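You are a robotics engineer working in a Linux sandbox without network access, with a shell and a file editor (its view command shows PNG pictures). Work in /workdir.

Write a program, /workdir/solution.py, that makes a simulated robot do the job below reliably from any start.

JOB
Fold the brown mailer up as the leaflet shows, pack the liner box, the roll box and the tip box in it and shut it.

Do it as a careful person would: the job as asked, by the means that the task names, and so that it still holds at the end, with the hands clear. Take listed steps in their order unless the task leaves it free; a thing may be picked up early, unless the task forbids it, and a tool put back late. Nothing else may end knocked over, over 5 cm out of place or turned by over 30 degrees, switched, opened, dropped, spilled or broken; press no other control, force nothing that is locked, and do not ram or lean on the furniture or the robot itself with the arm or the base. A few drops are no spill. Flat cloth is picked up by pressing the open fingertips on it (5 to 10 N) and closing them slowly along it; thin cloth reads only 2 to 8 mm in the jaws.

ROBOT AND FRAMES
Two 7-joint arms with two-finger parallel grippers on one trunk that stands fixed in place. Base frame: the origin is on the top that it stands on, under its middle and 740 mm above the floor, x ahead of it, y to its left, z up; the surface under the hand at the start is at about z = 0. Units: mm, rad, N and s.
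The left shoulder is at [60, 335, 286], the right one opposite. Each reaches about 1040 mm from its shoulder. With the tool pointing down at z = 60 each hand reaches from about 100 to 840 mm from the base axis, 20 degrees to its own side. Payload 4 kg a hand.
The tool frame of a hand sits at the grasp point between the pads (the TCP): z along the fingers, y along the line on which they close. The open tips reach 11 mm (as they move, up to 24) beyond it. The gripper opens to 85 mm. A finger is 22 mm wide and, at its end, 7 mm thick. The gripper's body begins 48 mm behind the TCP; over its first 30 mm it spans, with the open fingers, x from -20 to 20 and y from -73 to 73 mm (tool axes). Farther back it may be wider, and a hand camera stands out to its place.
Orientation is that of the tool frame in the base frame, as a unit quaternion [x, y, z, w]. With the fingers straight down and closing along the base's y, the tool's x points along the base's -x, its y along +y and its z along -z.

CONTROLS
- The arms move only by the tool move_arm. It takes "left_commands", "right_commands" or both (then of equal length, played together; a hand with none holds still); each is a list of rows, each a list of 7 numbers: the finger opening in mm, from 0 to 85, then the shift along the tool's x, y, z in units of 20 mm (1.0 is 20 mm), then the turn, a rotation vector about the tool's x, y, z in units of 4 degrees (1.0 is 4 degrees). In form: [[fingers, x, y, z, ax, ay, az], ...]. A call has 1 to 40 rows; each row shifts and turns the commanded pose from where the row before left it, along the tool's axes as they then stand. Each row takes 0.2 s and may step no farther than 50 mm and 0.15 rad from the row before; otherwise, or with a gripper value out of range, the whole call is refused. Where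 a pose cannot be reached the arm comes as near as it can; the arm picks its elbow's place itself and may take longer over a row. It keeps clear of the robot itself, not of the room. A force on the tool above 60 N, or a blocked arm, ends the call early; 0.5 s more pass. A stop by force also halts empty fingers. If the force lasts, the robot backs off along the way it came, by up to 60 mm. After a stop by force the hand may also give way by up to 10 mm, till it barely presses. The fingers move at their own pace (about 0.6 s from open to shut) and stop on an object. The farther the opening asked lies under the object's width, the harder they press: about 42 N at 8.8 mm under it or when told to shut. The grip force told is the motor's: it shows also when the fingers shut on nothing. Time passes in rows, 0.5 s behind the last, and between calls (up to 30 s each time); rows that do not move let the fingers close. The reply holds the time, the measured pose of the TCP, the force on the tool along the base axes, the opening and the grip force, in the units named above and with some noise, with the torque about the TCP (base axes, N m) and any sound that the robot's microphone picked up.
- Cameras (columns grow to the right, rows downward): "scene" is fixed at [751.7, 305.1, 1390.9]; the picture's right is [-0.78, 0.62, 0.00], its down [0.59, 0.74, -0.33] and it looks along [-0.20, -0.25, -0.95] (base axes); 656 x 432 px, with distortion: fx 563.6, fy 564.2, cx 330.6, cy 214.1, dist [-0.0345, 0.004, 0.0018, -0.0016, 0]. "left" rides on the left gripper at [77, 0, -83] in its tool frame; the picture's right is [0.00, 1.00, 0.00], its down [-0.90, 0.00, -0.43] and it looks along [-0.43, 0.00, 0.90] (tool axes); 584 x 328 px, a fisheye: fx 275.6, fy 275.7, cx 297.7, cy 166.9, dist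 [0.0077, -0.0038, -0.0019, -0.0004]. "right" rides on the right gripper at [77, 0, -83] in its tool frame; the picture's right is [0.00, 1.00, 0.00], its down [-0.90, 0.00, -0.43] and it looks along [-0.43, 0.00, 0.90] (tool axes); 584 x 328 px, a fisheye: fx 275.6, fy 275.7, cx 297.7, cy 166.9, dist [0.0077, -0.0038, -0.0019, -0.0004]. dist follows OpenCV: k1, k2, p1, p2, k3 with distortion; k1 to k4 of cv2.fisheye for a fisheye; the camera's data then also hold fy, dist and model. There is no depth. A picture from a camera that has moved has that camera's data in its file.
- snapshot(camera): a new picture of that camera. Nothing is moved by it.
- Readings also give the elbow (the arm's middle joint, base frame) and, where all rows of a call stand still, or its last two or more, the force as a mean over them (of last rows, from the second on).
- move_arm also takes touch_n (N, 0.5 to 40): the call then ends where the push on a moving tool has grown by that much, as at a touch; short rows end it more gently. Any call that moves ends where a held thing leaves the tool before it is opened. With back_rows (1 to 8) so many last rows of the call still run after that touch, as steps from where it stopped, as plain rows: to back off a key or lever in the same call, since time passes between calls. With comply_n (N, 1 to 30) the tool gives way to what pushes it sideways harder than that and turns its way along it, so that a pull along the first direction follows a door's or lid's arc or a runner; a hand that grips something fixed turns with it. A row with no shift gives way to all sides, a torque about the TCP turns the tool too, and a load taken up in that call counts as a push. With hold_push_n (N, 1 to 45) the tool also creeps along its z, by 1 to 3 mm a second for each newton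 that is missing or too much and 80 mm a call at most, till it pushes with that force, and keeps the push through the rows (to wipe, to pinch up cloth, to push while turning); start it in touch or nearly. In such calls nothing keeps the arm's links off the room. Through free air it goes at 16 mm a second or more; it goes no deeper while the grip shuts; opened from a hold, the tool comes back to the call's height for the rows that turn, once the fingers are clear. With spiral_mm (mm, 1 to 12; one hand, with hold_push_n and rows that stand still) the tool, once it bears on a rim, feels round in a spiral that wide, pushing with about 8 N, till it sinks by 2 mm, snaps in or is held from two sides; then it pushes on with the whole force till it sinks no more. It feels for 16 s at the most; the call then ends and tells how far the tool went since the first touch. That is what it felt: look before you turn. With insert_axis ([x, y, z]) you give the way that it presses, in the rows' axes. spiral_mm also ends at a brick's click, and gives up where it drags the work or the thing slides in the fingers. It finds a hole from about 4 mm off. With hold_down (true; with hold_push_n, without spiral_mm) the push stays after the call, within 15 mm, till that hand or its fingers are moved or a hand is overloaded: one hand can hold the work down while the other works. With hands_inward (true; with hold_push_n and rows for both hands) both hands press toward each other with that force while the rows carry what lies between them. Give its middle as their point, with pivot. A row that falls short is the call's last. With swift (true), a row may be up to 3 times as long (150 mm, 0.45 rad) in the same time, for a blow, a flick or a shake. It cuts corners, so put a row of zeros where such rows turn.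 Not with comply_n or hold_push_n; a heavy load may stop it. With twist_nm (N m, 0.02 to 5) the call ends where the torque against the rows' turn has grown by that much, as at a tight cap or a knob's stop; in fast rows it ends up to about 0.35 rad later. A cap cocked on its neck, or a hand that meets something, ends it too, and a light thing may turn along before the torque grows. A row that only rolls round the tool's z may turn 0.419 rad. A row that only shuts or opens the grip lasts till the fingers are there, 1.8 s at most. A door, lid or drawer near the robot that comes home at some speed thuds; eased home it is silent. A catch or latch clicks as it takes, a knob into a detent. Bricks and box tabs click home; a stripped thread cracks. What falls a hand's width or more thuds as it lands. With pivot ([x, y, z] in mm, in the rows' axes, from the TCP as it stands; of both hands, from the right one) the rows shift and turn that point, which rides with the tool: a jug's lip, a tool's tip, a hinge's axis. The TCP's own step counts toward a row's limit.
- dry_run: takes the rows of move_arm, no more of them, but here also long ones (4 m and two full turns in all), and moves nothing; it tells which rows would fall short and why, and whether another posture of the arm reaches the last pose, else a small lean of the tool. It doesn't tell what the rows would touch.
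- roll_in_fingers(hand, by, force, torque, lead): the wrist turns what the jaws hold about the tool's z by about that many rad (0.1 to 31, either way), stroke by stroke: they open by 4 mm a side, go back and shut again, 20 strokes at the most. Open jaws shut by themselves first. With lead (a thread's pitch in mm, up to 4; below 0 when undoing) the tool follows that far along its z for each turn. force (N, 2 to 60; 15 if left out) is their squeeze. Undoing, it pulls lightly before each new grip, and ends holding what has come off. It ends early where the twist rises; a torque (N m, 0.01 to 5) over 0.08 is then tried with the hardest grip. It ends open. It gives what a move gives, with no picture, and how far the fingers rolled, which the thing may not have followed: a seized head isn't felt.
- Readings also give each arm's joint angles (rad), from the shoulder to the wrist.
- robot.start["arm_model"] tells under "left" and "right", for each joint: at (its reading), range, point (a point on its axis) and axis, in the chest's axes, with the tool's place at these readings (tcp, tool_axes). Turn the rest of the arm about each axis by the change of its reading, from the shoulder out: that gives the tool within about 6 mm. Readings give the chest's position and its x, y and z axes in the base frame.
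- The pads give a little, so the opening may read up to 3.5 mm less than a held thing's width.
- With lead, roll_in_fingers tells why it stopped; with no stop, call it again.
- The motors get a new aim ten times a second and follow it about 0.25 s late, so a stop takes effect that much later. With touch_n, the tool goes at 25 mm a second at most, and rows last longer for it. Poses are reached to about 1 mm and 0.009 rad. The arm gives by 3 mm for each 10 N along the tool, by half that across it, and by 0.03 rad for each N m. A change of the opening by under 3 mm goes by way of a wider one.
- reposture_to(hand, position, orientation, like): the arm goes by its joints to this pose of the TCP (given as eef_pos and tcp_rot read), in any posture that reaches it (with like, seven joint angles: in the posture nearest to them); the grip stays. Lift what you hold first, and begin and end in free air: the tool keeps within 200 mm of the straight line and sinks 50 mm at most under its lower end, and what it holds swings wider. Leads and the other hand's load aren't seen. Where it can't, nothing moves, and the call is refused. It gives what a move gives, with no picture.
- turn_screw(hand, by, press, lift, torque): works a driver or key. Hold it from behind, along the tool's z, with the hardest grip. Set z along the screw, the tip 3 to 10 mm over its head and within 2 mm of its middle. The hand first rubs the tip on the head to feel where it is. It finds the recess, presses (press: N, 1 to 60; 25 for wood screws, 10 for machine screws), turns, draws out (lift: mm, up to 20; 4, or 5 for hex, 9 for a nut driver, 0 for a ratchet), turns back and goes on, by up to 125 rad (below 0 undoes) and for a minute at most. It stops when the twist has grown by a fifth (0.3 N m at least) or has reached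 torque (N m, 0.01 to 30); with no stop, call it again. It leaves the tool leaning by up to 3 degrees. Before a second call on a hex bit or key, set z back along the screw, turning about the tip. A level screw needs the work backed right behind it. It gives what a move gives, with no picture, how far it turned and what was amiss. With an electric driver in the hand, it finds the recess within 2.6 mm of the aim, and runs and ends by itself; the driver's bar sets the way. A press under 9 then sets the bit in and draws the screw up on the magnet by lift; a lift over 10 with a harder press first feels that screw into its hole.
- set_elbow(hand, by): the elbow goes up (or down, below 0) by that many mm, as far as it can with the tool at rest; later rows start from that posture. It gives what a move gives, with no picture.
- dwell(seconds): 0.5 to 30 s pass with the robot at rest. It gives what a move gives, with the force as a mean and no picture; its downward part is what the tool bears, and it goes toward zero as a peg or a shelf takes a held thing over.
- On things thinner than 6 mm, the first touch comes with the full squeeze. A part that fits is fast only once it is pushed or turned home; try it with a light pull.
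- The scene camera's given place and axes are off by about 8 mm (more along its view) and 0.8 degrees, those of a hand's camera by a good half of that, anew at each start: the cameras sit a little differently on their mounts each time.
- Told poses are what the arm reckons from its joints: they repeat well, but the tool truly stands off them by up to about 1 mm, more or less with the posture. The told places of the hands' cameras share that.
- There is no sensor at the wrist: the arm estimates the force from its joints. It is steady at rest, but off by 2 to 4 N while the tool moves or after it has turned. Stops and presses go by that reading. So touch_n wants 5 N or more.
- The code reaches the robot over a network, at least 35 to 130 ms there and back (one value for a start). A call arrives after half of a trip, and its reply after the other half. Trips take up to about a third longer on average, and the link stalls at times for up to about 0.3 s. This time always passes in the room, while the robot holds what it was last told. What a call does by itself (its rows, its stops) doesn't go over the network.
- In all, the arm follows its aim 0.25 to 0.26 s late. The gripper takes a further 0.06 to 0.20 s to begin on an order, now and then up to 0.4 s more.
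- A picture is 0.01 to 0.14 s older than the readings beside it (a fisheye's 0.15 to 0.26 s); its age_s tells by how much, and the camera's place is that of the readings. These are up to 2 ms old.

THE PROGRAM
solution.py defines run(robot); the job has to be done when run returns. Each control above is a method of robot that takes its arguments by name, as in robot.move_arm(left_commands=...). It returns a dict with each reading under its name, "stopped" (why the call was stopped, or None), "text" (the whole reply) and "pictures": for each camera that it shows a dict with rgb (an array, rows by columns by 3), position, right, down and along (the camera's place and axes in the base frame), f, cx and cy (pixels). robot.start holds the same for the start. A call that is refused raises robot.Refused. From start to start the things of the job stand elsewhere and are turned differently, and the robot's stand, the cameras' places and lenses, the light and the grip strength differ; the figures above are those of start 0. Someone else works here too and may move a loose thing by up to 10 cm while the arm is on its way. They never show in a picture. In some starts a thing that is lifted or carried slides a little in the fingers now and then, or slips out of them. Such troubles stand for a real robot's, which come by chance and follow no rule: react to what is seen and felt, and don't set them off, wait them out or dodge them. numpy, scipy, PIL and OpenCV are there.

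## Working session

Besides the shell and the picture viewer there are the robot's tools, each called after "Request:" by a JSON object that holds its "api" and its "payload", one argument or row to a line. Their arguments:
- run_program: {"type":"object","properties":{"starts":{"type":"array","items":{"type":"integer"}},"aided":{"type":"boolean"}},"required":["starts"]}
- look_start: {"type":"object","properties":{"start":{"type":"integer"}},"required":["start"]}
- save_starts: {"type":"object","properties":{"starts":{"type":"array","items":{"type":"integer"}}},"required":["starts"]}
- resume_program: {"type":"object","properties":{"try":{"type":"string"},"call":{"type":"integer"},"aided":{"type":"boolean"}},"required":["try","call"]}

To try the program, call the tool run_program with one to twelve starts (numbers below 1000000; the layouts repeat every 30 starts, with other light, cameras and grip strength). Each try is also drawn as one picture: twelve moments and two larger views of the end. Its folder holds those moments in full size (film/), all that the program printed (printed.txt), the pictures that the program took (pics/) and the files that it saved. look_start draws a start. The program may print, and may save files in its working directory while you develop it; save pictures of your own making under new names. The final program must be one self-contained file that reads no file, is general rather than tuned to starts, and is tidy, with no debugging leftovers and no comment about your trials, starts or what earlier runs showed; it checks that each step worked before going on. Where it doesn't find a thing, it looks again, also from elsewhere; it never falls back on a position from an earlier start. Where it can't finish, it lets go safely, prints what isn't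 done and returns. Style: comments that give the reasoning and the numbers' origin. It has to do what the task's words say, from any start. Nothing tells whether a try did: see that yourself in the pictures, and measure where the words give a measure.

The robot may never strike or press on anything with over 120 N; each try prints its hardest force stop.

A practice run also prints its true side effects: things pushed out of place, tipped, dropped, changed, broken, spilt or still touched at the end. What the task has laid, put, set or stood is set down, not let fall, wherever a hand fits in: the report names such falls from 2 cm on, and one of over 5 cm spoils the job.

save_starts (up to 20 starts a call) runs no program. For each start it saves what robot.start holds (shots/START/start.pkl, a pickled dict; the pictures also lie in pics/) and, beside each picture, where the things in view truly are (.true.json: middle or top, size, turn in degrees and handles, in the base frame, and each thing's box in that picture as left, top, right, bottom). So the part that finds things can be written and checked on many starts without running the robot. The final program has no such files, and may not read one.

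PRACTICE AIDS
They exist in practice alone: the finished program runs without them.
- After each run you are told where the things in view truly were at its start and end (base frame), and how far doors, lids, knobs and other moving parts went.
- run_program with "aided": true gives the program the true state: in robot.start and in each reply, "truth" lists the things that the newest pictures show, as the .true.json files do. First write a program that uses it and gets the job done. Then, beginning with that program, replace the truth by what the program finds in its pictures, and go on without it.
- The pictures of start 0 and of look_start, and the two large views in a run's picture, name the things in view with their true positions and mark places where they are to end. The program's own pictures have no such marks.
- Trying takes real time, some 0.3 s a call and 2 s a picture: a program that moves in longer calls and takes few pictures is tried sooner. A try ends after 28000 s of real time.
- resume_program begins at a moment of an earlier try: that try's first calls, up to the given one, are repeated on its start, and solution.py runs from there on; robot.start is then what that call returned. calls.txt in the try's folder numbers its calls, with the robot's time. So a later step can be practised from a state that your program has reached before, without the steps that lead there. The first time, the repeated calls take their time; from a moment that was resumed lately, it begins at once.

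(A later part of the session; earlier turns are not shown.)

```bash
cd /workdir && cat src/7_*.py src/8_*.py
```

```text
# --------------------------------------------------------------- the folds
#
# A crease springs back to about 0.63 of how far it was bent (less 7 degrees),
# and most of that set comes within 10 s.  So a fold that has to stand at 90 is
# bent to about 150 and held there.  A flat panel gives no hold from above: a
# fingertip is pressed against its edge, and friction carries the edge up while
# the other hand keeps the blank from sliding.

SET_TIME = 10


def feel_edge(arms, hand, inward, overhang=.3):
    """From 6 above the table beside a panel, feel for the table and then for the panel's edge.  Gives the tip there.

    Beyond the table's edge the tip goes to height `overhang` instead.
    """
    if arms.feel(hand, 0, 0, -10):
        arms.go(hand, arms.pose(hand).shifted(0, 0, .3))
    else:
        arms.go(hand, arms.pose(hand).shifted(0, 0, overhang - arms.pose(hand).tip[2]))
    if not arms.feel(hand, *(17 * vec(*inward))):
        raise Trouble("felt no card's edge")
    return arms.pose(hand).tip


def hold_base(arms, hand, x, y, R):
    """Press the base on the table with 40 N, which resists some 20 N of sideways push."""
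    arms.travel({hand: tip_over(x, y, 6, R)}, 130)
    arms.press(hand, 40)


def fold_front(bench, attempt):
    """The left hand raises the front wall, beside its thumb notch; the right one leans out of its way."""
    arms = bench.arms
    edge = vec(0, -130, 0)

    def at(angle, radius, tilt=15, off=-1.5):
        """The finger's side at that radius from the crease, the wall standing at that angle."""
        y = edge[1] + WALL - radius * cosd(angle) + off * sind(angle)
        z = edge[2] + HALF_CARD + radius * sind(angle) + off * cosd(angle)
        return tip_at((-30, y, z), lean(0, -tilt, 90), 0, (11, 0, 0))

    arms.travel({'right': tip_over(-10, 12, 6, lean(10, 42, 180)), 'left': at(0, 80, 0).shifted(0, 0, 6)}, 120)
    arms.press('right', 40)
    if bench.mailer.angles['front'] < 20:
        edge = feel_edge(arms, 'left', (0, 1, 0)) + (0, 11, 0)
        # Aimed 11 inside the edge, the arm's give presses on it with some 13 N; the blank creeps a little.
        arms.go('left', *[at(0, 60, 0, -1.2)] * 3, step=3)
        creep = arms.tip('left')[1] + 10 - edge[1]
        arms.go('left', *[at(angle, 60 + angle / 60, 0, -1.2) for angle in range(4, 61, 8)])
        # Let go, the wall rests at about 28 degrees, and the finger gets under it.
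        arms.go('left', at(60, 80, 0), at(40, 90, 8), at(8, 85), step=15)
        edge[1] += creep
    arms.go('left', at(20, 58), *[at(angle, 55) for angle in range(30, 155, 12)], *[at(155, 55)] * 3, step=15)
    arms.wait(SET_TIME)
    arms.go('left', *[at(angle, 55) for angle in range(145, 50, -12)], at(60, 100), step=20)
    arms.let_go('right')
    arms.go('right', arms.pose('right').shifted(0, 20, 55))


def fold_back(bench, attempt):
    """The right hand lifts the lid by the far edge of its wing, bends it up from below, and then gets behind the back wall."""
    arms = bench.arms
    # The wing's far edge, near its crease, and that edge's normal.
    corner, normal = vec(103, 232.7, 0), vec(.316, .949, 0)
    square = upright(heading(normal))

    def at(x, y, z, to_x, to_y):
        return tip_at((x, y, z), lean(to_x, to_y, 90), 0, (-11, 0, 0))

    def under_wing(angle, radius, tilt):
        """Polar about the back wall's crease.  The lean outward lets the tuck flap pass the gripper's links."""
        return at(110, HALF_WIDTH + radius * cosd(angle), HALF_CARD + radius * sind(angle), 27, tilt)

    def on_wall(angle, radius=55, tilt=32):
        return at(45, HALF_WIDTH + radius * cosd(angle) + HALF_CARD * sind(angle),
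                  HALF_CARD + radius * sind(angle) - HALF_CARD * cosd(angle), 10, tilt)

    elevation = bench.mailer.angles['back'] + bench.mailer.angles['lid']
    flat, behind = elevation < 5, at(110, 270, 60, 27, 20)
    start = tip_at(corner + 9 * normal + (0, 0, 6), square, 0, (-11, 0, 0)) if flat else behind.shifted(90, 0, 0)
    arms.travel({'left': tip_over(45, -20, 6, lean(-10, -15, -90)), 'right': start}, 130 if flat else 300)
    arms.press('left', 40)
    if flat:
        # A lid that overhangs the table droops a little.
        edge = feel_edge(arms, 'right', -normal, (-3, .3, -7)[attempt % 3]) - 11 * normal

        def lifting(angle, preload=8):
            arm = turn((1, 0, 0), angle) @ (vec(0, 102.6, -1.2) - preload * normal)
            return tip_at(edge - (0, 102.6, -1.2) + arm, square, 0, (-11, 0, 0))

        arms.go('right', *[lifting(0)] * 3, step=3)
        arms.go('right', *[lifting(angle) for angle in range(4, 53, 6)])
        arms.go('right', lifting(52, -10), at(110, 248, 45, 14, 12), step=15)
    if elevation < 35:
        arc = [under_wing(*place) for place in ((6, 170, 22), (15, 165, 24), (28, 158, 27), (40, 152, 27), (52, 146, 25),
                                                (65, 142, 22), (78, 140, 18), (90, 140, 15), (100, 140, 15))]
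        arms.go('right', at(110, 248, 14, 27, 22), *arc, *arc[-1:] * 8, step=15)
        # Let go, the wall rests at about 35 degrees.  A tip that slid sideways instead would catch in the wing's crease.
        arms.go('right', *arc[7:2:-1], behind, step=25)
    arms.go('right', at(45, 260, 30, 14, 20), at(45, 180, 26, 12, 28), on_wall(24, 62), on_wall(36, 60),
            on_wall(48, 58), on_wall(62), step=15)
    arms.go('right', *map(on_wall, (76, 88, 100, 112, 124, 136, 147, 160, 160, 160)), step=15)
    arms.wait(SET_TIME)
    away = on_wall(75).shifted(0, 90, 30)
    arms.go('right', *map(on_wall, range(150, 70, -12)), away, away.shifted(170, 50, 30), step=20)
    arms.let_go('left')


# An ear's lower edge runs 2 mm over the flat side wall and jams on it if the
# wall it hangs on is tipped.  So the finger pushes low at first, leaning away.
# Per step: the ear's angle, the contact's distance from its crease and height, the hand's lean outward and to +Y.
EAR_STROKES = {
    'back ear': ((0, 50, 20, 31, -7), (25, 50, 23, 28, -7), (50, 47, 28, 22, -9), (80, 44, 30, 15, -9),
                 (110, 42, 30, 12, -7), (135, 42, 30, 10, -7), (155, 42, 30, 10, -10)),
    'front ear': ((0, 48, 12, -9, -13), (25, 48, 15, -3, -13), (50, 46, 24, 4, -10), (80, 42, 28, 10, -3),
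                  (110, 42, 28, 12, 2), (135, 42, 28, 12, 4), (153, 42, 28, 12, 5)),
}


def fold_ears(bench, side):
    """Swing both ears of one side in, while the other hand holds the base."""
    arms, hand = bench.arms, HAND[side]
    hold_base(arms, OTHER[hand], -side * 37, 0, lean(-side, 0, -90))
    for ear, end in (('back ear', 1), ('front ear', -1)):
        if bench.mailer.angles[ear, side] > 70:
            continue
        # At the back the hand comes in under the wing, with its camera outward.
        azimuth = 90 - 90 * side if end > 0 else -90
        x, y, z, to_x, to_y = (146, 112, 22, 32, -10) if end > 0 else (140, -114, 11, -10, -13)
        behind = tip_at((side * x, y, z), lean(side * to_x, to_y, azimuth))
        stroke = []
        for angle, radius, height, to_x, to_y in EAR_STROKES[ear]:
            R = turn((1, 0, 0), end * (89 if angle < 30 else 87)) @ turn((0, 1, 0), -side * angle)
            point = vec(side * 95, end * HALF_WIDTH, HALF_CARD) + R @ (side * radius, end * height, -HALF_CARD)
            stroke.append(tip_against(point, -R[:, 2], lean(side * to_x, to_y, azimuth)))
        arms.travel({hand: behind.shifted(side * 45, 0, 10) if end > 0 else behind}, 110)
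        arms.go(hand, behind, behind.shifted(0, -end * 21, 0), *stroke[:3], step=10)
        arms.go(hand, *stroke[3:], stroke[-1], step=15)
        arms.wait(SET_TIME)
        arms.go(hand, *stroke[5:2:-1], stroke[3].shifted(side * 25, 0, 0), stroke[3].shifted(side * 45, 0, 70), step=25)
    arms.let_go(OTHER[hand])


def square_walls(arms, side):
    """Push the lid, with the back wall, and then the front wall upright.

    A side wall only rolls over the ears if these stand at 86 degrees or more.
    Creases keep any angle within some 7 degrees of their rest, and a lid bent
    forward once no longer weighs the back wall down.
    """
    hand = HAND[side]

    def behind_lid(y, z):
        return tip_at((side * 70, y, z), upright(-90), 0, (11, 0, 0))

    def about_foot(angle):
        return behind_lid(HALF_WIDTH + 215 * cosd(angle), 215 * sind(angle))

    def about_rim(angle):
        return behind_lid(56.5 + 150 * cosd(angle) + HALF_CARD * sind(angle), RIM + 150 * sind(angle))

    def before_wall(y, z=50):
        return tip_at((side * 75, y, z), lean(side * 8, -3, -90), 0, (-11, 0, 0))

    arms.travel({hand: about_foot(33).shifted(side * 150, 0, 0)}, 300)
    arms.go(hand, about_foot(33))
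    arms.go(hand, *map(about_foot, range(39, 82, 7)), *map(about_rim, (90, 100, 108, 116, 116)), step=15)
    above = about_rim(65).shifted(0, 0, 70)
    arms.go(hand, *map(about_rim, (100, 85, 65)), above, above.shifted(side * 130, -100, 0))
    arms.travel({hand: before_wall(-100)}, 110)
    arms.go(hand, before_wall(-60), before_wall(-60), before_wall(-80), step=10)
    arms.go(hand, before_wall(-80, 110))


def fold_side(bench, side):
    """Raise a side wall and roll it in over the ears till its tabs click.  The hand stays pressing on it."""
    arms, hand = bench.arms, HAND[side]

    def at(x, z, tilt, gap=0):
        """The back of the inner finger at (x, z); when open, the inner pad's face is `gap` short of the other."""
        return tip_at((side * x, -6, z), lean(side * tilt, 0, -90), gap, (0, side * (gap / 2 + 7), 0))

    def pads(outer, inner):
        """The two pads' tips at these (x, z)."""
        span, (x, z) = vec(*outer) - inner, (vec(*outer) + inner) / 2
        return tip_at((side * x, -6, z), lean(-side * heading(span), 0, -90), float(norm(span)))

    def on_outer_wall(angle, radius, tilt=35):
        return at(HALF_LENGTH + radius * cosd(angle), HALF_CARD + radius * sind(angle), tilt)

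    def astride(y, z, tilt):
        return tip_at((side * 95, y, z), lean(0, -tilt, -90), 7)

    arms.travel({hand: at(256, 6, 0)}, 110)
    x, _, z = feel_edge(arms, hand, (-side, 0, 0))

    def lifting(angle, radius=66):
        """The inner wall's crease is 73 inside the felt edge; 7 of preload make some 9 N."""
        return at(side * x - 7 - 73 + radius * cosd(angle) + 1.2 * sind(angle),
                  z + HALF_CARD + radius * sind(angle) - 1.2 * cosd(angle), 0)

    arms.go(hand, *[lifting(0)] * 3, step=3)
    arms.go(hand, *map(lifting, range(4, 69, 8)))
    # The inner wall now rests at about 28 degrees: get under it and raise the outer wall by it.
    arms.go(hand, lifting(68, 85), at(240, 70, 5), at(258, 30, 12), at(255, 10, 15), at(230, 12, 15), at(215, 24, 20),
            at(200, 36, 24), at(186, 48, 28), on_outer_wall(38, 100, 32), on_outer_wall(50, 100),
            on_outer_wall(62, 100), on_outer_wall(74, 102), on_outer_wall(85, 105), step=15)
    # The inner finger stays on the inner wall while the outer one opens down behind the outer wall ...
    arms.go(hand, *[at(107, 106, 35, gap) for gap in (10, 20, 30, 40, 50, 60, 70, 70, 70)])
    arms.go(hand, at(90, 110, 35, 70), at(72, 110, 35, 70), pads((117, 65), (60, 105)), step=10)
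    # ... and then sweeps the inner wall down against it.
    arms.go(hand, *(pads(outer, inner) for outer, inner in (
        ((112, 58), (53, 92)), ((107, 52), (49, 79)), ((104, 46), (49, 66)), ((102, 42), (53, 55)),
        ((101, 38), (60, 45)), ((101, 35), (69, 38)), ((100.5, 33), (78, 33)), ((100.5, 32), (84, 32)),
        ((100.5, 32), (84, 32)), *[((100, 32), (89, 32))] * 3)))
    # The wall's top is still aslant.  Leaning along the wall, the hand presses it down with its knuckles.
    clicks = arms.clicks
    arms.go(hand, astride(-6, 32, 0), astride(-6, 32, 0), astride(8, 26, 10), astride(20, 18, 20), astride(20, 18, 20))
    for newtons in (35, 44):
        arms.press(hand, newtons)
        if arms.clicks > clicks:
            break
    else:
        raise Trouble('the side wall did not click')
    latched = {('outer wall', side): 90, ('wall top', side): 90, ('inner wall', side): 90,
               ('front ear', side): 90, ('back ear', side): 90}
    bench.mailer.angles.update(latched)
    bench.mailer.fixed.update(latched)


def leave_side(arms, side):
    hand = HAND[side]
    arms.let_go(hand, 30)
    arms.go(hand, tip_at((side * 95, -10, 115), lean(0, -10, -90), 30))


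# With the walls up, the lid's place is given by its elevation: 0 when shut, 90 upright.

def on_lid(elevation, along):
    """(y, z) in the lid's middle plane, that far from its crease."""
    return vec(HALF_WIDTH, RIM) + along * vec(-cosd(elevation), sind(elevation))


def on_tuck(elevation, fold, along):
    """(y, z) in the tuck flap's middle plane, that far from its crease, with the flap folded by that angle."""
    return on_lid(elevation, LID_LENGTH) + along * vec(-cosd(elevation - fold), sind(elevation - fold))


def tuck_grip(side, elevation, fold, gap, back=0):
    """The fingers over the tuck flap from its free edge, their tips 16 short of its crease."""
    R = lean(0, elevation - fold - 90, 90 - 90 * side)
    y, z = on_tuck(elevation, fold, 16 + back)
    return Pose(vec(side * 32, y - .5, z) - 24 * R[:, 2], R, gap)


def grip_tuck(bench, side):
    """Pinch the tuck flap with the lid leaning back at 103 degrees, which leaves room for the other hand."""
    arms, hand = bench.arms, HAND[side]
    arms.travel({hand: tuck_grip(side, 103, 0, 85, 70)}, 300)
    arms.go(hand, *[tuck_grip(side, 103, 0, gap) for gap in (85, 60, 40, 20, 8, 0, 0)])
    if arms.gap(hand) < 1.2:
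        raise Trouble('missed the tuck flap')


# Per step: the wing's angle and the hand's lean outward and to +Y.
WING_STROKE = ((-25, 22, 22), (0, 22, 22), (20, 22, 18), (45, 22, 10), (70, 22, 2), (95, 22, -4),
               (120, 20, -9), (140, 16, -12), (160, 10, -13))


def fold_wing(bench, side):
    """Fold one wing in.  The lid's crease is the weaker, so the other hand holds the lid and presses the mailer down by it."""
    arms, hand = bench.arms, HAND[side]
    grip_tuck(bench, -side)
    arms.press(OTHER[hand], 16, tuck_grip(-side, 103, 0, 0).R[:, 2])
    outward, inside = vec(side, 0, 0), vec(0, -sind(103), -cosd(103))
    stroke = []
    for angle, to_x, to_y in WING_STROKE:
        normal = outward * sind(angle) - inside * cosd(angle)
        point = vec(side * 87, *on_lid(103, 60)) + 45 * (outward * cosd(angle) + inside * sind(angle))
        stroke.append(tip_against(point + HALF_CARD * normal, normal, lean(side * to_x, to_y, -90)))
    beside = stroke[0].shifted(side * 75, 0, 0)
    arms.travel({hand: beside.shifted(0, -130, 0)}, 160)
    arms.go(hand, beside, stroke[0])
    arms.go(hand, *stroke[1:4], step=10)
    arms.go(hand, *stroke[4:], stroke[-1], step=12)
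    arms.wait(SET_TIME)
    arms.go(hand, *stroke[7:3:-1], stroke[4].shifted(side * 25, 0, 0), stroke[4].shifted(side * 70, -50, 30), step=20)
    arms.let_go(OTHER[hand], 40)
    arms.go(OTHER[hand], tuck_grip(-side, 103, 0, 40, 75))


def fold_tuck(bench, attempt):
    """Bend the tuck flap forward with the right hand, the lid giving way backward; the left holds the side wall."""
    arms = bench.arms

    def astride(z, gap):
        return tip_at((-94.7, -22, z), lean(0, -22, -90), gap)

    arms.travel({'left': astride(85, 28).shifted(0, -10, 0)}, 130)
    arms.go('left', astride(48, 28), *[astride(48, 3)] * 3, step=15)
    arms.press('left', 20)
    grip_tuck(bench, 1)
    arms.go('right', *[tuck_grip(1, *angles, 0) for angles in
                       ((105, 12), (110, 25), (116, 38), (122, 52), (128, 68), (133, 84), (135, 100), (135, 100))], step=10)
    arms.wait(SET_TIME)
    arms.go('right', *[tuck_grip(1, *angles, 0) for angles in ((130, 85), (118, 70), (104, 58))], step=15)
    arms.go('right', *[tuck_grip(1, 104, 58, gap) for gap in (10, 25, 40)], tuck_grip(1, 104, 58, 40, 70), step=20)
    arms.let_go('left', 28)
    arms.go('left', astride(100, 28).shifted(0, -20, 0))


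def shut_lid(bench, attempt):
    """Bring the lid down between the open fingers: one on the lid, one bending the tuck flap in behind the front wall."""
    arms = bench.arms

    def outside(elevation):
        return HALF_CARD * vec(sind(elevation), cosd(elevation))

    def pushing(elevation, short, slope, gap):
        """The rear pad on the lid, that far short of the tuck's crease, the pads' line rising toward it at `slope`."""
        pad = on_lid(elevation, LID_LENGTH - short) + outside(elevation)
        return tip_at((25, *(pad - gap / 2 * vec(cosd(slope), sind(slope)))), lean(0, -slope, 0), gap)

    def bending(elevation, fold, short, along):
        """The same, with the front pad on the tuck flap."""
        span = (on_lid(elevation, LID_LENGTH - short) + outside(elevation)
                - on_tuck(elevation, fold, along) - outside(elevation - fold))
        return pushing(elevation, short, heading(span), float(norm(span)))

    # The left hand holds the mailer by the outer edge of its wall's top, out of the lid's way.
    arms.travel({'left': tip_at((-103, -35, 82), lean(-22, -3, 180))}, 130)
    arms.press('left', 25)
    start = pushing(112, 12, -15, 85)
    arms.travel({'right': start.shifted(0, 0, 80)}, 270)
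    arms.go('right', start)
    arms.go('right', pushing(100, 16, -15, 85), pushing(85, 20, -15, 85), pushing(70, 20, -15, 85),
            pushing(55, 18, -22, 85), pushing(46, 15, -25, 80), *[pushing(46, 15, -25, 58)] * 2, step=15)
    # The flap clears the front wall only when bent to 106..113 degrees; at 113 it meets the wings.
    arms.go('right', bending(45, 55, 15, 48), bending(44, 70, 22, 48), bending(42, 85, 32, 48), bending(40, 100, 40, 47),
            *[bending(38, 113, 46, 46)] * 2, step=6)
    arms.go('right', bending(33, 113, 46, 46), bending(28, 112, 46, 43), step=4)
    arms.go('right', bending(24, 106, 46, 34), pushing(21, 46, 5, 60), pushing(14, 45, -8, 70), pushing(7, 40, -10, 70), step=6)
    arms.go('right', pushing(2, 40, -10, 70), pushing(-1, 40, -10, 70), step=3)
    # Only friction holds the lid shut; resting here lets its crease relax.
    arms.wait(SET_TIME)
    arms.go('right', pushing(-1, 40, -10, 70).shifted(0, 0, 40), step=10)
    arms.let_go('left')


# ------------------------------------------------------------------ the job

def recover(bench):
    """Let go of everything gently: a box is set down where it is, a pinch opened, a push ended last."""
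    arms = bench.arms
    for hand in sorted(HANDS, key=lambda hand: hand in arms.pressing):
        try:
            if hand in arms.held:
                arms.feel(hand, 0, 0, -arms.tip(hand)[2], newtons=5)
                arms.go(hand, *[arms.pose(hand).opened(arms.held.pop(hand) + 8)] * 3)
            elif arms.gap(hand) > 1.2:
                arms.let_go(hand, min(85, arms.gap(hand) + 20))
            elif hand in arms.pressing:
                arms.let_go(hand)
            pose = arms.pose(hand)
            if pose.tip[2] < 280:
                arms.go(hand, pose.shifted(*(-70 * pose.R[:, 2])), step=15)
        except Trouble as trouble:
            print(f'While letting go: {trouble}')


def until(bench, what, step, done, tries=3):
    """Do a step, and again if `done` then finds that it did not work."""
    for attempt in range(tries):
        try:
            step(attempt)
        except Trouble as trouble:
            print(f'{what}: {trouble}')
            recover(bench)
        if done():
            return
    raise GiveUp(f'{what}: no success in {tries} tries')


def fold_until(bench, what, step, folds, least):
    """Fold till the pictures show the angles in `least`; `folds` is as for Bench.watch."""
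    def done():
        bench.watch(folds)
        return all(bench.mailer.angles[name] >= angle for name, angle in least.items())

    until(bench, what, step, done)


def place_blank(bench):
    """Clear the blank's way of boxes, and slide and turn it to the workplace."""
    mailer = bench.mailer
    bench.arms.unwind()
    bench.survey(BOXES, blank=True)
    # The table surely lies under the arms' feet, the blank's base and the boxes, and so between them.
    bench.footholds = [shoulder + 45 * vec(cosd(a), sind(a), 0) for shoulder in SHOULDER.values() for a in range(0, 360, 45)]
    bench.footholds += [vec(-40, 0, 0), *flat_outlines(mailer.frame)[0], *(frame.origin for frame in bench.boxes.values())]

    def in_the_way(direction):
        room = swept_room(slide_path(mailer.frame, direction))
        return [name for name, frame in bench.boxes.items() if np.any(Plan.cover([box_corners(name, frame)[:4]]) & room)]

    direction = min((1, -1), key=lambda d: 70 * len(in_the_way(d)) + d * (WORKPLACE.yaw - mailer.frame.yaw) % 360)

    def step(attempt):
        bench.locate(BOXES)
        path = slide_path(mailer.frame, direction)
        if not in_the_way(direction):
            return slide_blank(bench, path)
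        for name in in_the_way(direction):
            park(bench, name, cv2.dilate(swept_room(path), disc(2)))

    def done():
        views = bench.watch()
        seen = {name: bench.agreed_box(name, views) for name in BOXES}
        bench.boxes.update({name: frame for name, frame in seen.items() if frame})
        return norm(mailer.frame.origin - WORKPLACE.origin) < 10 and abs(wrap(mailer.frame.yaw - WORKPLACE.yaw)) < 3

    until(bench, 'Turning the blank', step, done, tries=9)


def raise_front(bench):
    ears = {('front ear', side): (-20, -40, 8) for side in HAND}
    fold_until(bench, 'Front wall', lambda attempt: fold_front(bench, attempt), {'front': (86, 0, 104), **ears}, {'front': 68})


def raise_back(bench):
    folds = {'back': (78, 0, 96), 'lid': (-28, -48, 40), **{('back ear', side): (-16, -40, 8) for side in HAND}}
    fold_until(bench, 'Back wall', lambda attempt: fold_back(bench, attempt), folds, {'back': 62})


def swing_ears(bench):
    for side in HAND:
        ears = [('back ear', side), ('front ear', side)]
        fold_until(bench, 'Ears', lambda attempt: fold_ears(bench, side),
                   dict.fromkeys(ears, (87, -32, 96)), dict.fromkeys(ears, 65))


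def roll_sides(bench):
    """The left wall, held by the base; then the right one, held by the left wall, as the hands would meet inside."""
    arms, mailer = bench.arms, bench.mailer
    hold_base(arms, 'right', 37, -3, lean(1, -17, -90))
    square_walls(arms, -1)
    fold_side(bench, -1)
    mailer.angles.update(front=90, back=90, lid=-3)
    arms.let_go('right')
    bench.watch({'lid': (-3, -32, 24)}, hands=('right',))
    fold_side(bench, 1)
    mailer.angles.update(front=90, back=90)
    mailer.fixed.update(('front', 'back'))
    for side in HAND:
        leave_side(arms, side)
    bench.watch({'lid': (-3, -32, 24)})


def pack_boxes(bench):
    for name, (x, y, z, *_) in PLACES.items():
        def done():
            hand = min(HANDS, key=lambda hand: norm(bench.arms.aim[hand].p - bench.mailer.frame.origin))
            view = bench.watch(hands=(hand,))[0]
            places = [bench.mailer.frame.into(frame.origin) for _, frame in find_box(name, view, bench.mailer.mounts[hand], z)]
            return any(norm(place - (x, y, 0)) < 25 for place in places)

        until(bench, f'Packing the {name}', lambda attempt: pack(bench, name), done, tries=4)
    bench.watch()


def fold_wings(bench):
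    for side in HAND:
        fold_until(bench, 'Wings', lambda attempt: fold_wing(bench, side),
                   {('wing', side): (94, -8, 104), 'lid': (-8, -32, 24)}, {('wing', side): 80})


def bend_tuck(bench):
    fold_until(bench, 'Tuck flap', lambda attempt: fold_tuck(bench, attempt),
               {'tuck': (58, 0, 80), 'lid': (-10, -32, 24)}, {'tuck': 35})


def close_lid(bench):
    fold_until(bench, 'Lid', lambda attempt: shut_lid(bench, attempt),
               {'lid': (90, 0, 90), 'tuck': (90, 42, 106)}, {'lid': 85})


STEPS = (('turn the blank', place_blank), ('raise the front wall', raise_front), ('raise the back wall', raise_back),
         ('fold the ears in', swing_ears), ('roll the side walls in', roll_sides), ('pack the boxes', pack_boxes),
         ('fold the wings', fold_wings), ('fold the tuck flap', bend_tuck), ('shut the lid', close_lid))


def run(robot):
    bench = Bench(robot)
    for number, (_, step) in enumerate(STEPS):
        try:
            step(bench)
        except (GiveUp, Trouble) as reason:
            recover(bench)
            print(f'Stopped: {reason}.  Not done: ' + ', '.join(name for name, _ in STEPS[number:]) + '.')
            return
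    print('The mailer is folded, packed and shut.')
```

```bash
cd /workdir && cat src/3_*.py dev.py lg ed.py
```

```text
# -------------------------------------------------------------------- seeing

class View:
    """One picture, in colours relative to the grey of the table."""

    def __init__(self, camera, picture):
        self.camera, self.picture = camera, picture
        self.position = vec(*picture['position'])
        self.axes = np.array([picture['right'], picture['down'], picture['along']], float)
        rgb = cv2.GaussianBlur(np.asarray(picture['rgb'], np.float32)[..., :3], (0, 0), .8) + 1
        # Of what is well lit, the table is the large part that is least warm in colour.
        coarse = cv2.resize(rgb, None, fx=1 / 6, fy=1 / 6, interpolation=cv2.INTER_AREA).reshape(-1, 3)
        lit = coarse[coarse[:, 1] > .65 * np.percentile(coarse[:, 1], 85)]
        order = np.argsort(lit[:, 0] / lit[:, 2])
        red, green, blue = np.moveaxis(rgb / np.median(lit[order[len(lit) // 12:len(lit) // 3]], axis=0), -1, 0)
        self.light = (red + green + blue) / 3
        self.red, self.blue = np.log(red / green), np.log(blue / green)
        # The card has log(R/G) = 0.18 and log(B/G) = -0.26 in sun and shade alike.
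        warmth = (self.red - self.blue) / .44
        self.card = np.clip(warmth, 0, 1) * np.clip((2.3 - warmth) * 2, 0, 1) * np.clip(self.red * 10 + 1, 0, 1)
        # The lens's rim and the dark fingers, low in the picture, tell nothing about what is behind them.
        low = np.arange(len(rgb))[:, None] > picture['cy'] + 25
        self.blind = (self.light < .12) | (low & (self.light < .42) & (self.card < .7))
        self.card[self.blind] = .5

    def project(self, points, mount=np.zeros(6)):
        """Pixels of base-frame points.  `mount`: the camera's shift (mm) and turn (rad) from its told place."""
        q = ((points - self.position) @ self.axes.T - mount[:3]) @ Rotation.from_rotvec(mount[3:]).as_matrix()
        k = self.picture['dist']
        if self.picture['model'] == 'fisheye':
            radius = norm(q[..., :2]) + 1e-9
            angle = np.minimum(np.arctan2(radius, q[..., 2]), 1.5)
            xy = q[..., :2] * (angle * np.polyval([*k[3::-1], 1], angle ** 2) / radius)[..., None]
        else:
            x, y = np.moveaxis(np.clip(q[..., :2] / np.maximum(q[..., 2:], 1), -1.5, 1.5), -1, 0)
            r2 = x * x + y * y
            scale = np.polyval([k[4], k[1], k[0], 1], r2)
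            xy = np.stack([x * scale + 2 * k[2] * x * y + k[3] * (r2 + 2 * x * x),
                           y * scale + 2 * k[3] * x * y + k[2] * (r2 + 2 * y * y)], axis=-1)
        return xy * (self.picture['f'], self.picture['fy']) + (self.picture['cx'], self.picture['cy'])

    def colour(self, box):
        """About 1 on that box's print (blue, orange, green), 0 or less on the table and the card."""
        strength = {'roll box': self.blue / .4,
                    'tip box': (self.red + .69 * self.blue) / .25,
                    'liner box': -np.maximum(self.red, self.blue) / .3}[box]
        return strength * (self.light > .15)

    def silhouette(self, pixels):
        """What the mailer covers, given the pixels of folded_edges."""
        covered = np.zeros(self.card.shape, np.uint8)
        for face in (*pixels, pixels.mean(axis=0)):
            for outline in np.split(np.round(face * 8).astype(np.int32), EDGE_STARTS):
                cv2.fillPoly(covered, [outline], 1, shift=3)
        return covered


def sample(image, pixels, outside):
    pixels = pixels.astype(np.float32)
    return cv2.remap(image.astype(np.float32), pixels[..., 0], pixels[..., 1], cv2.INTER_LINEAR,
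                     borderMode=cv2.BORDER_CONSTANT, borderValue=outside)


def find_blank(views):
    """The flat blank's frame to about 10 mm, or None: its outline is slid and turned over a top view."""
    card, seen = np.zeros(Plan.SHAPE, np.float32), np.zeros(Plan.SHAPE, np.float32)
    for view in views:
        pixels = view.project(Plan.points())
        weight = 1 - sample(view.blind, pixels, 1)
        card, seen = card + weight * (sample(view.card, pixels, 0) - .4), seen + weight
    card /= np.maximum(seen, 1)
    best, found = .2, None
    for yaw in range(0, 360, 4):
        inside = Plan.stamp(flat_outlines(Frame(yaw=yaw)), 70)
        around = cv2.dilate(inside, disc(5)) - inside
        score = cv2.filter2D(card, -1, (inside.astype(np.float32) - around) / inside.sum(),
                             borderType=cv2.BORDER_CONSTANT)
        if score.max() > best:
            best, found = score.max(), Frame(*Plan.points().reshape(-1, 3)[score.argmax(), :2], yaw)
    return found


def find_box(name, view, mount, z=0):
    """Candidates for a small box that stands at height z, as (misfit in mm, frame).

    Each is printed in its own colour all round a white label, so the hull of
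    a coloured patch is its silhouette; a cuboid of the known size is fitted to it.
    """
    colour = view.colour(name)
    weak = (colour > .33).astype(np.uint8)
    weak &= cv2.dilate((cv2.blur(colour, (3, 3)) > .5).astype(np.uint8), disc(45))
    count, labels, stats, _ = cv2.connectedComponentsWithStats(cv2.morphologyEx(weak, cv2.MORPH_CLOSE, disc(2)))
    plan_pixels = view.project(Plan.points() + (0, 0, z + BOX_HEIGHT / 2), mount)
    directions = np.column_stack([cosd(np.arange(0, 360, 10)), sind(np.arange(0, 360, 10))])
    length, width = BOXES[name]
    candidates = []
    for label in np.flatnonzero(stats[1:count, cv2.CC_STAT_AREA] > 25) + 1:
        hull = cv2.convexHull(cv2.findNonZero((labels == label).astype(np.uint8)))
        inside = cv2.fillConvexPoly(np.zeros_like(weak), hull, 1)
        cells = Plan.points()[sample(inside, plan_pixels, 0) > .5][:, :2]
        if not .4 < len(cells) * Plan.CELL ** 2 / (length * width) < 3:
            continue
        extent = (hull[:, 0] @ directions.T).max(axis=0)
        mm_per_pixel = Plan.CELL * np.sqrt(len(cells) / inside.sum())

        def misses(x):
            corners = view.project(box_corners(name, Frame(*x)) + (0, 0, z), mount)
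            return ((corners @ directions.T).max(axis=0) - extent) * mm_per_pixel

        best = min((least_squares(misses, [*cells.mean(axis=0), yaw], loss='soft_l1', diff_step=1e-3)
                    for yaw in (30, 90, 150)), key=lambda result: result.cost)
        candidates.append((np.sqrt(np.mean(best.fun ** 2)), Frame(*best.x)))
    return candidates


def outline_offsets(view, pixels, reach):
    """Where the card really ends, along the normals of the modelled silhouette.

    Gives each silhouette point's index into the flattened `pixels`, its
    normal, the pixel at which an edge was found and whether one was.
    """
    normals = []
    for outline in np.split(pixels.mean(axis=0), EDGE_STARTS):
        along = np.roll(outline, -1, axis=0) - np.roll(outline, 1, axis=0)
        across = along[:, ::-1] * (1, -1) / (norm(along)[:, None] + 1e-9)
        normals.append(across * np.sign(np.sum(across * (outline - outline.mean(axis=0)), axis=1))[:, None])
    normals = np.vstack(normals)
    index = np.arange(len(normals)) + len(normals) * (np.sum((pixels[1] - pixels[0]) * normals, axis=1) > 0)
    points = pixels.reshape(-1, 2)[index]

    def along_normals(image, steps, outside):
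        return sample(image, points[:, None] + normals[:, None] * vec(*steps)[:, None], outside)

    free = along_normals(view.silhouette(pixels), (2.5, 5), 1).max(axis=1) < .3
    free &= along_normals(view.blind, (-3, 0, 3), 1).max(axis=1) < .3
    steps = np.arange(-reach - 2, reach + 2.1, .5)
    profile = along_normals(np.where(view.blind, np.nan, view.card), steps, np.nan)
    drop = np.nan_to_num(profile[:, :-6] - profile[:, 6:])
    steps = steps[3:-3]
    peak = np.argmax(drop * (1 - .25 * np.abs(steps) / reach), axis=1)
    weight = np.clip(drop - .6 * drop[np.arange(len(peak)), peak, None], 0, None) * (np.abs(steps - steps[peak, None]) <= 2)
    offset = weight @ steps / (weight.sum(axis=1) + 1e-9)
    return index[free], normals[free], (points + normals * offset[:, None])[free], drop.max(axis=1)[free] > .35


class Mailer:
    """What is known of the mailer (its frame and fold angles) and of how the cameras sit on their mounts."""
    # The hand cameras are off by some 4.5 mm and 0.45 degrees, the scene camera by about twice that.
    MOUNT_SPREAD = vec(4, 4, 4, .008, .008, .008)

    def __init__(self):
        self.frame, self.angles = None, {name: 0. for name in PANELS}
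        self.fixed = set()
        self.mounts = {camera: np.zeros(6) for camera in (*HANDS, 'scene')}

    def pixels(self, view, frame, angles):
        return view.project(folded_edges(frame, angles), self.mounts[view.camera])

    def overlap(self, views, frame, angles):
        """Card pixels inside the modelled silhouette, less the others inside it."""
        return sum(np.sum(view.card - .5, where=view.silhouette(self.pixels(view, frame, angles)) > 0)
                   for view in views)

    def scan(self, views, name, low, high):
        """Set one angle to where the silhouette suits best; among equals, nearest to what was expected."""
        self.angles[name] = max(
            [self.angles[name], *np.arange(low, high + 1., 8)],
            key=lambda a: self.overlap(views, self.frame, {**self.angles, name: a}) - abs(a - self.angles[name]))

    def search(self, views):
        """Find the mailer anew in its present shape, in case it was moved: up to 120 mm and 36 degrees."""
        for shift, steps, twist in ((30, 4, 18), (10, 2, 6)):
            shifts = np.arange(-steps, steps + 1) * shift
            self.frame = max((self.frame.moved(dx, dy, k * twist) for dx in shifts for dy in shifts for k in range(-2, 3)),
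                             key=lambda frame: self.overlap(views, frame, self.angles))

    def fit(self, views, free=(), calibrate=False, reaches=(16, 12, 8, 6, 4, 4, 3, 3)):
        """Draw the modelled silhouette onto the card's edges.  Gives the share of it that lies on them.

        Gauss-Newton with Cauchy weights, over the frame, the `free` angles and,
        to calibrate, the mounts: as the blank's size is known, views with the
        wrists turned opposite ways tell a camera's error from the blank's place.
        """
        cameras = sorted({view.camera for view in views}) if calibrate else []
        start = np.concatenate([[0, 0, 0], [self.angles[name] for name in free], *(self.mounts[c] for c in cameras)])
        spread = np.concatenate([[100, 100, 30], [8] * len(free), *(self.MOUNT_SPREAD for _ in cameras)])
        expected = np.where(np.arange(len(start)) < 3 + len(free), start, 0)

        def unpack(x):
            mounts = {**self.mounts, **dict(zip(cameras, x[3 + len(free):].reshape(-1, 6)))}
            return self.frame.moved(*x[:3]), {**self.angles, **dict(zip(free, x[3:]))}, mounts

        def pixels(x):
            frame, angles, mounts = unpack(x)
            points = folded_edges(frame, angles)
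            return [view.project(points, mounts[view.camera]) for view in views]

        x = start
        for reach in reaches:
            modelled = pixels(x)
            edges = [outline_offsets(view, p, reach) for view, p in zip(views, modelled)]
            found = np.concatenate([edge[3] for edge in edges])

            def misses(projected):
                return np.concatenate([np.sum((at - p.reshape(-1, 2)[index]) * normals, axis=1)
                                       for p, (index, normals, at, _) in zip(projected, edges)])

            miss = misses(modelled)
            slopes = np.column_stack([(miss - misses(pixels(x + step))) * 200 for step in np.diag(spread / 200)])
            change = np.zeros(len(x))
            for scale in (reach / 2, reach / 4, reach / 4):
                # Neighbouring points share their errors, hence the weight of a quarter.
                weight = .25 * found / (1 + ((miss - slopes @ change) / scale) ** 2)
                change = np.linalg.solve(slopes.T @ (slopes * weight[:, None]) + np.eye(len(x)),
                                         slopes.T @ (miss * weight) + (expected - x) / spread)
            x = x + change * spread
        self.frame, self.angles, self.mounts = unpack(x)
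        return np.sum(found & (np.abs(miss) < 2)) / max(len(found), 100)


# ================= dev tail
import time as _t, pickle as _pk, glob as _gl, traceback as _tb, sys as _sy
np.set_printoptions(precision=1,suppress=True,linewidth=200)
_log=open('log.txt','w'); _T={}; _Q={}; _A={}; _N=[0]; _B=[None]; _t0=_t.time()
def log(*a):
    _log.write(' '.join(str(x) for x in a)+'\n'); _log.flush()
print=log
def _short(n):
    w=n.replace('brown mailer','').split(); return ''.join(x[0] for x in w).upper() if len(w)>1 else w[0]
_KEY={'FW':'front','BW':'back','lid':'lid','TF':'tuck',**{c+k:(n,s) for c,s in(('R',1),('L',-1)) for k,n in(('FE','front ear'),('BE','back ear'),('LW','wing'),('OW','outer wall'),('WT','wall top'),('IW','inner wall'))}}
def _truth(reply):
    o=''
    for t in reply.get('truth',[]):
        _T[t['name']]=t
        if 'now' in t:
            k=_short(t['name'])
            if abs(_A.get(k,0)-t['now'])>=1.5: o+=f"{k} {t['now']:.0f} "; _A[k]=t['now']
    return o
def _merr(f):
    if 'brown mailer' not in _T or f is None: return ''
    m=_T['brown mailer']; d=f.into(vec(*m['centre'])); return f"M[{d[0]:.0f} {d[1]:.0f} y{wrap(m['yaw']-f.yaw):.0f}"+(f" t{m['tilt']}]" if m['tilt'] else ']')
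_call=Arms.call
def call(s,control,**k):
    try: r=_call(s,control,**k)
    except Trouble as e: log('REFUSED',e); raise
    pass; _N[0]+=1; o=f'#{_N[0]}'; ch=_truth(r)
    fr=_sy._getframe(1)
    while fr.f_code.co_name in('play','move','go','feel','travel','face','swing','press','wait','view','let_go'): fr=fr.f_back
    if control=='move_arm':
        for h in HANDS:
            if h+'_commands' in k:
                o+=f" {h[0].upper()}{np.round(s.tip(h)).astype(int)} F{np.round(vec(*r[h+'_contact_force'])@s.frame.R).astype(int)}"+(f' g{s.gap(h):.0f}' if .6<s.gap(h)<84 else '')
    if control!='snapshot':
        for h in HANDS:
            if h+'_commands' in k or k.get('hand')==h:
                q=vec(*r[h+'_joint angles']); g=np.array(s.robot.start['arm_model'][h]['range']); near=np.flatnonzero((q<g[:,0]+.12)|(q>g[:,1]-.12))
                P=s.measured(h,0); w=P.p-WRIST*P.R[:,2]-SHOULDER[h]; e=vec(*r[h+'_elbow'])-SHOULDER[h]; w/=norm(w); e-=w*(e@w); up=vec(0,0,1)-w*w[2]; up/=norm(up)
                sw=np.degrees(np.arctan2(e@np.cross(w,up)*(1 if h=='right' else -1),e@up))
                if len(near) or not -12<sw<48: o+=f" !{h[0]} sw{sw:.0f}"+''.join(f' q{i+1}={q[i]:.2f}' for i in near)
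    ex=[l for l in r['text'].split('\n') if not l.startswith(('t:','left_','right_','chest','hardest','stops so','left joints','right joints')) and 'as much as was asked' not in l and control!='snapshot']
    if control not in('snapshot','reposture_to') or ch or ex or len(o)>6: log(o,fr.f_code.co_name if control!='dwell' else 'dwell','|',_merr(_B[0].mailer.frame),ch,'TEXT '+' '.join(ex)[:200] if ex else '')
    return r
Arms.call=call
_can=Arms.can_reach
def can_reach(s,p):
    real=s.robot
    class R:
        Refused=real.Refused
        def dry_run(_,**k):
            r=real.dry_run(**k)
            if 'every row is in reach' not in r['text']: log('   DRY',r['text'][:260].replace('\n',' '))
            return r
    s.robot=R()
    try: return _can(s,p)
    finally: s.robot=real
Arms.can_reach=can_reach
_fit=Mailer.fit
def fit(s,views,free=(),*a,**k):
    q=_fit(s,views,free,*a,**k); inv={v:k for k,v in _KEY.items()}
    log(f'FIT {q:.2f} at {s.frame.origin[:2]} {wrap(s.frame.yaw):.1f} true-est',_merr(s.frame),' '.join(f"{inv[n]} {s.angles[n]:.0f}"+(f"/{_A.get(inv[n],0):.0f}" if _T else '') for n in free))
    _pk.dump((s.frame.origin,s.frame.yaw,s.angles,s.mounts,free,dict(_A),_T.get('brown mailer'),[(v.camera,v.picture) for v in views]),open(f'fit{_N[0]:03d}.pkl','wb'))
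    return q
Mailer.fit=fit
def _wrapbox(f):
    def g(bench,name,*a):
        r=f(bench,name,*a); b=bench.boxes.get(name,BASE); t=_T.get(name)
        log(f.__name__,name,r,b.origin[:2],f'{b.yaw:.0f}',*(['err',b.origin[:2]-t['centre'][:2],f"{wrap(b.yaw-t['yaw'],180):.0f}"] if t and f.__name__!='pack' else [bench.mailer.frame.into(vec(*t['centre'])),t['yaw'],t['tilt']] if t else []))
        return r
    return g
hover_over=_wrapbox(hover_over); park=_wrapbox(park); pack=_wrapbox(pack)
def _state(b):
    m,a=b.mailer,b.arms; F=lambda f:(f.origin[0],f.origin[1],f.yaw)
    return dict(n=_N[0],frame=F(m.frame),angles=m.angles,fixed=m.fixed,mounts=m.mounts,boxes={k:F(f) for k,f in b.boxes.items()},aim={h:tuple(p) for h,p in a.aim.items()},foot=b.footholds,A=_A)
def dev(robot,first=0,last=99,src=None):
    b=Bench(robot); _B[0]=b; _truth(robot.start)
    if src:
        S=_pk.load(open(_gl.glob(f'/workdir/runs/{src}/state{first}.pkl')[0],'rb')); m=b.mailer
        m.frame=Frame(*S['frame']); m.angles,m.fixed,m.mounts=S['angles'],S['fixed'],S['mounts']; b.boxes={k:Frame(*f) for k,f in S['boxes'].items()}
        b.arms.aim={h:Pose(*p) for h,p in S['aim'].items()}; b.arms.frame=m.frame; b.footholds=S['foot']; _N[0]=S['n']; _A.update(S['A'])
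    for i,(name,step) in enumerate(STEPS):
        if not first<=i<=last: continue
        log(f'=== {i} {name} after call {_N[0]} wall {_t.time()-_t0:.0f}')
        try: step(b)
        except Exception as e:
            log('ABORT',repr(e),'' if isinstance(e,(GiveUp,Trouble)) else _tb.format_exc()[-900:]); return
        _pk.dump(_state(b),open(f'state{i+1}.pkl','wb'))
    log(f'END call {_N[0]} wall {_t.time()-_t0:.0f}',{k:round(v) for k,v in _A.items()})
#!/bin/bash
# lg [prefix] : logs of the last run (all starts)
cd /workdir/runs
p=${1:-$(ls | tail -1 | cut -c1-3)}
for d in $p*; do echo "##### $d"; cat $d/log.txt | sed -E 's/ +/ /g; s/\[ /[/g; s/ \]/]/g' | grep -v '^| *$'; done
def sub(f,a,b):
    import glob
    f=glob.glob(f'src/{f}_*.py')[0] if isinstance(f,int) else f
    s=open(f).read(); assert s.count(a)==1,(f,s.count(a),a); open(f,'w').write(s.replace(a,b))
def cut(f,a,b,new):
    import glob
    f=glob.glob(f'src/{f}_*.py')[0] if isinstance(f,int) else f
    s=open(f).read(); i=s.index(a); j=s.index(b,i+1) if b else len(s); open(f,'w').write(s[:i]+new+s[j:])
```

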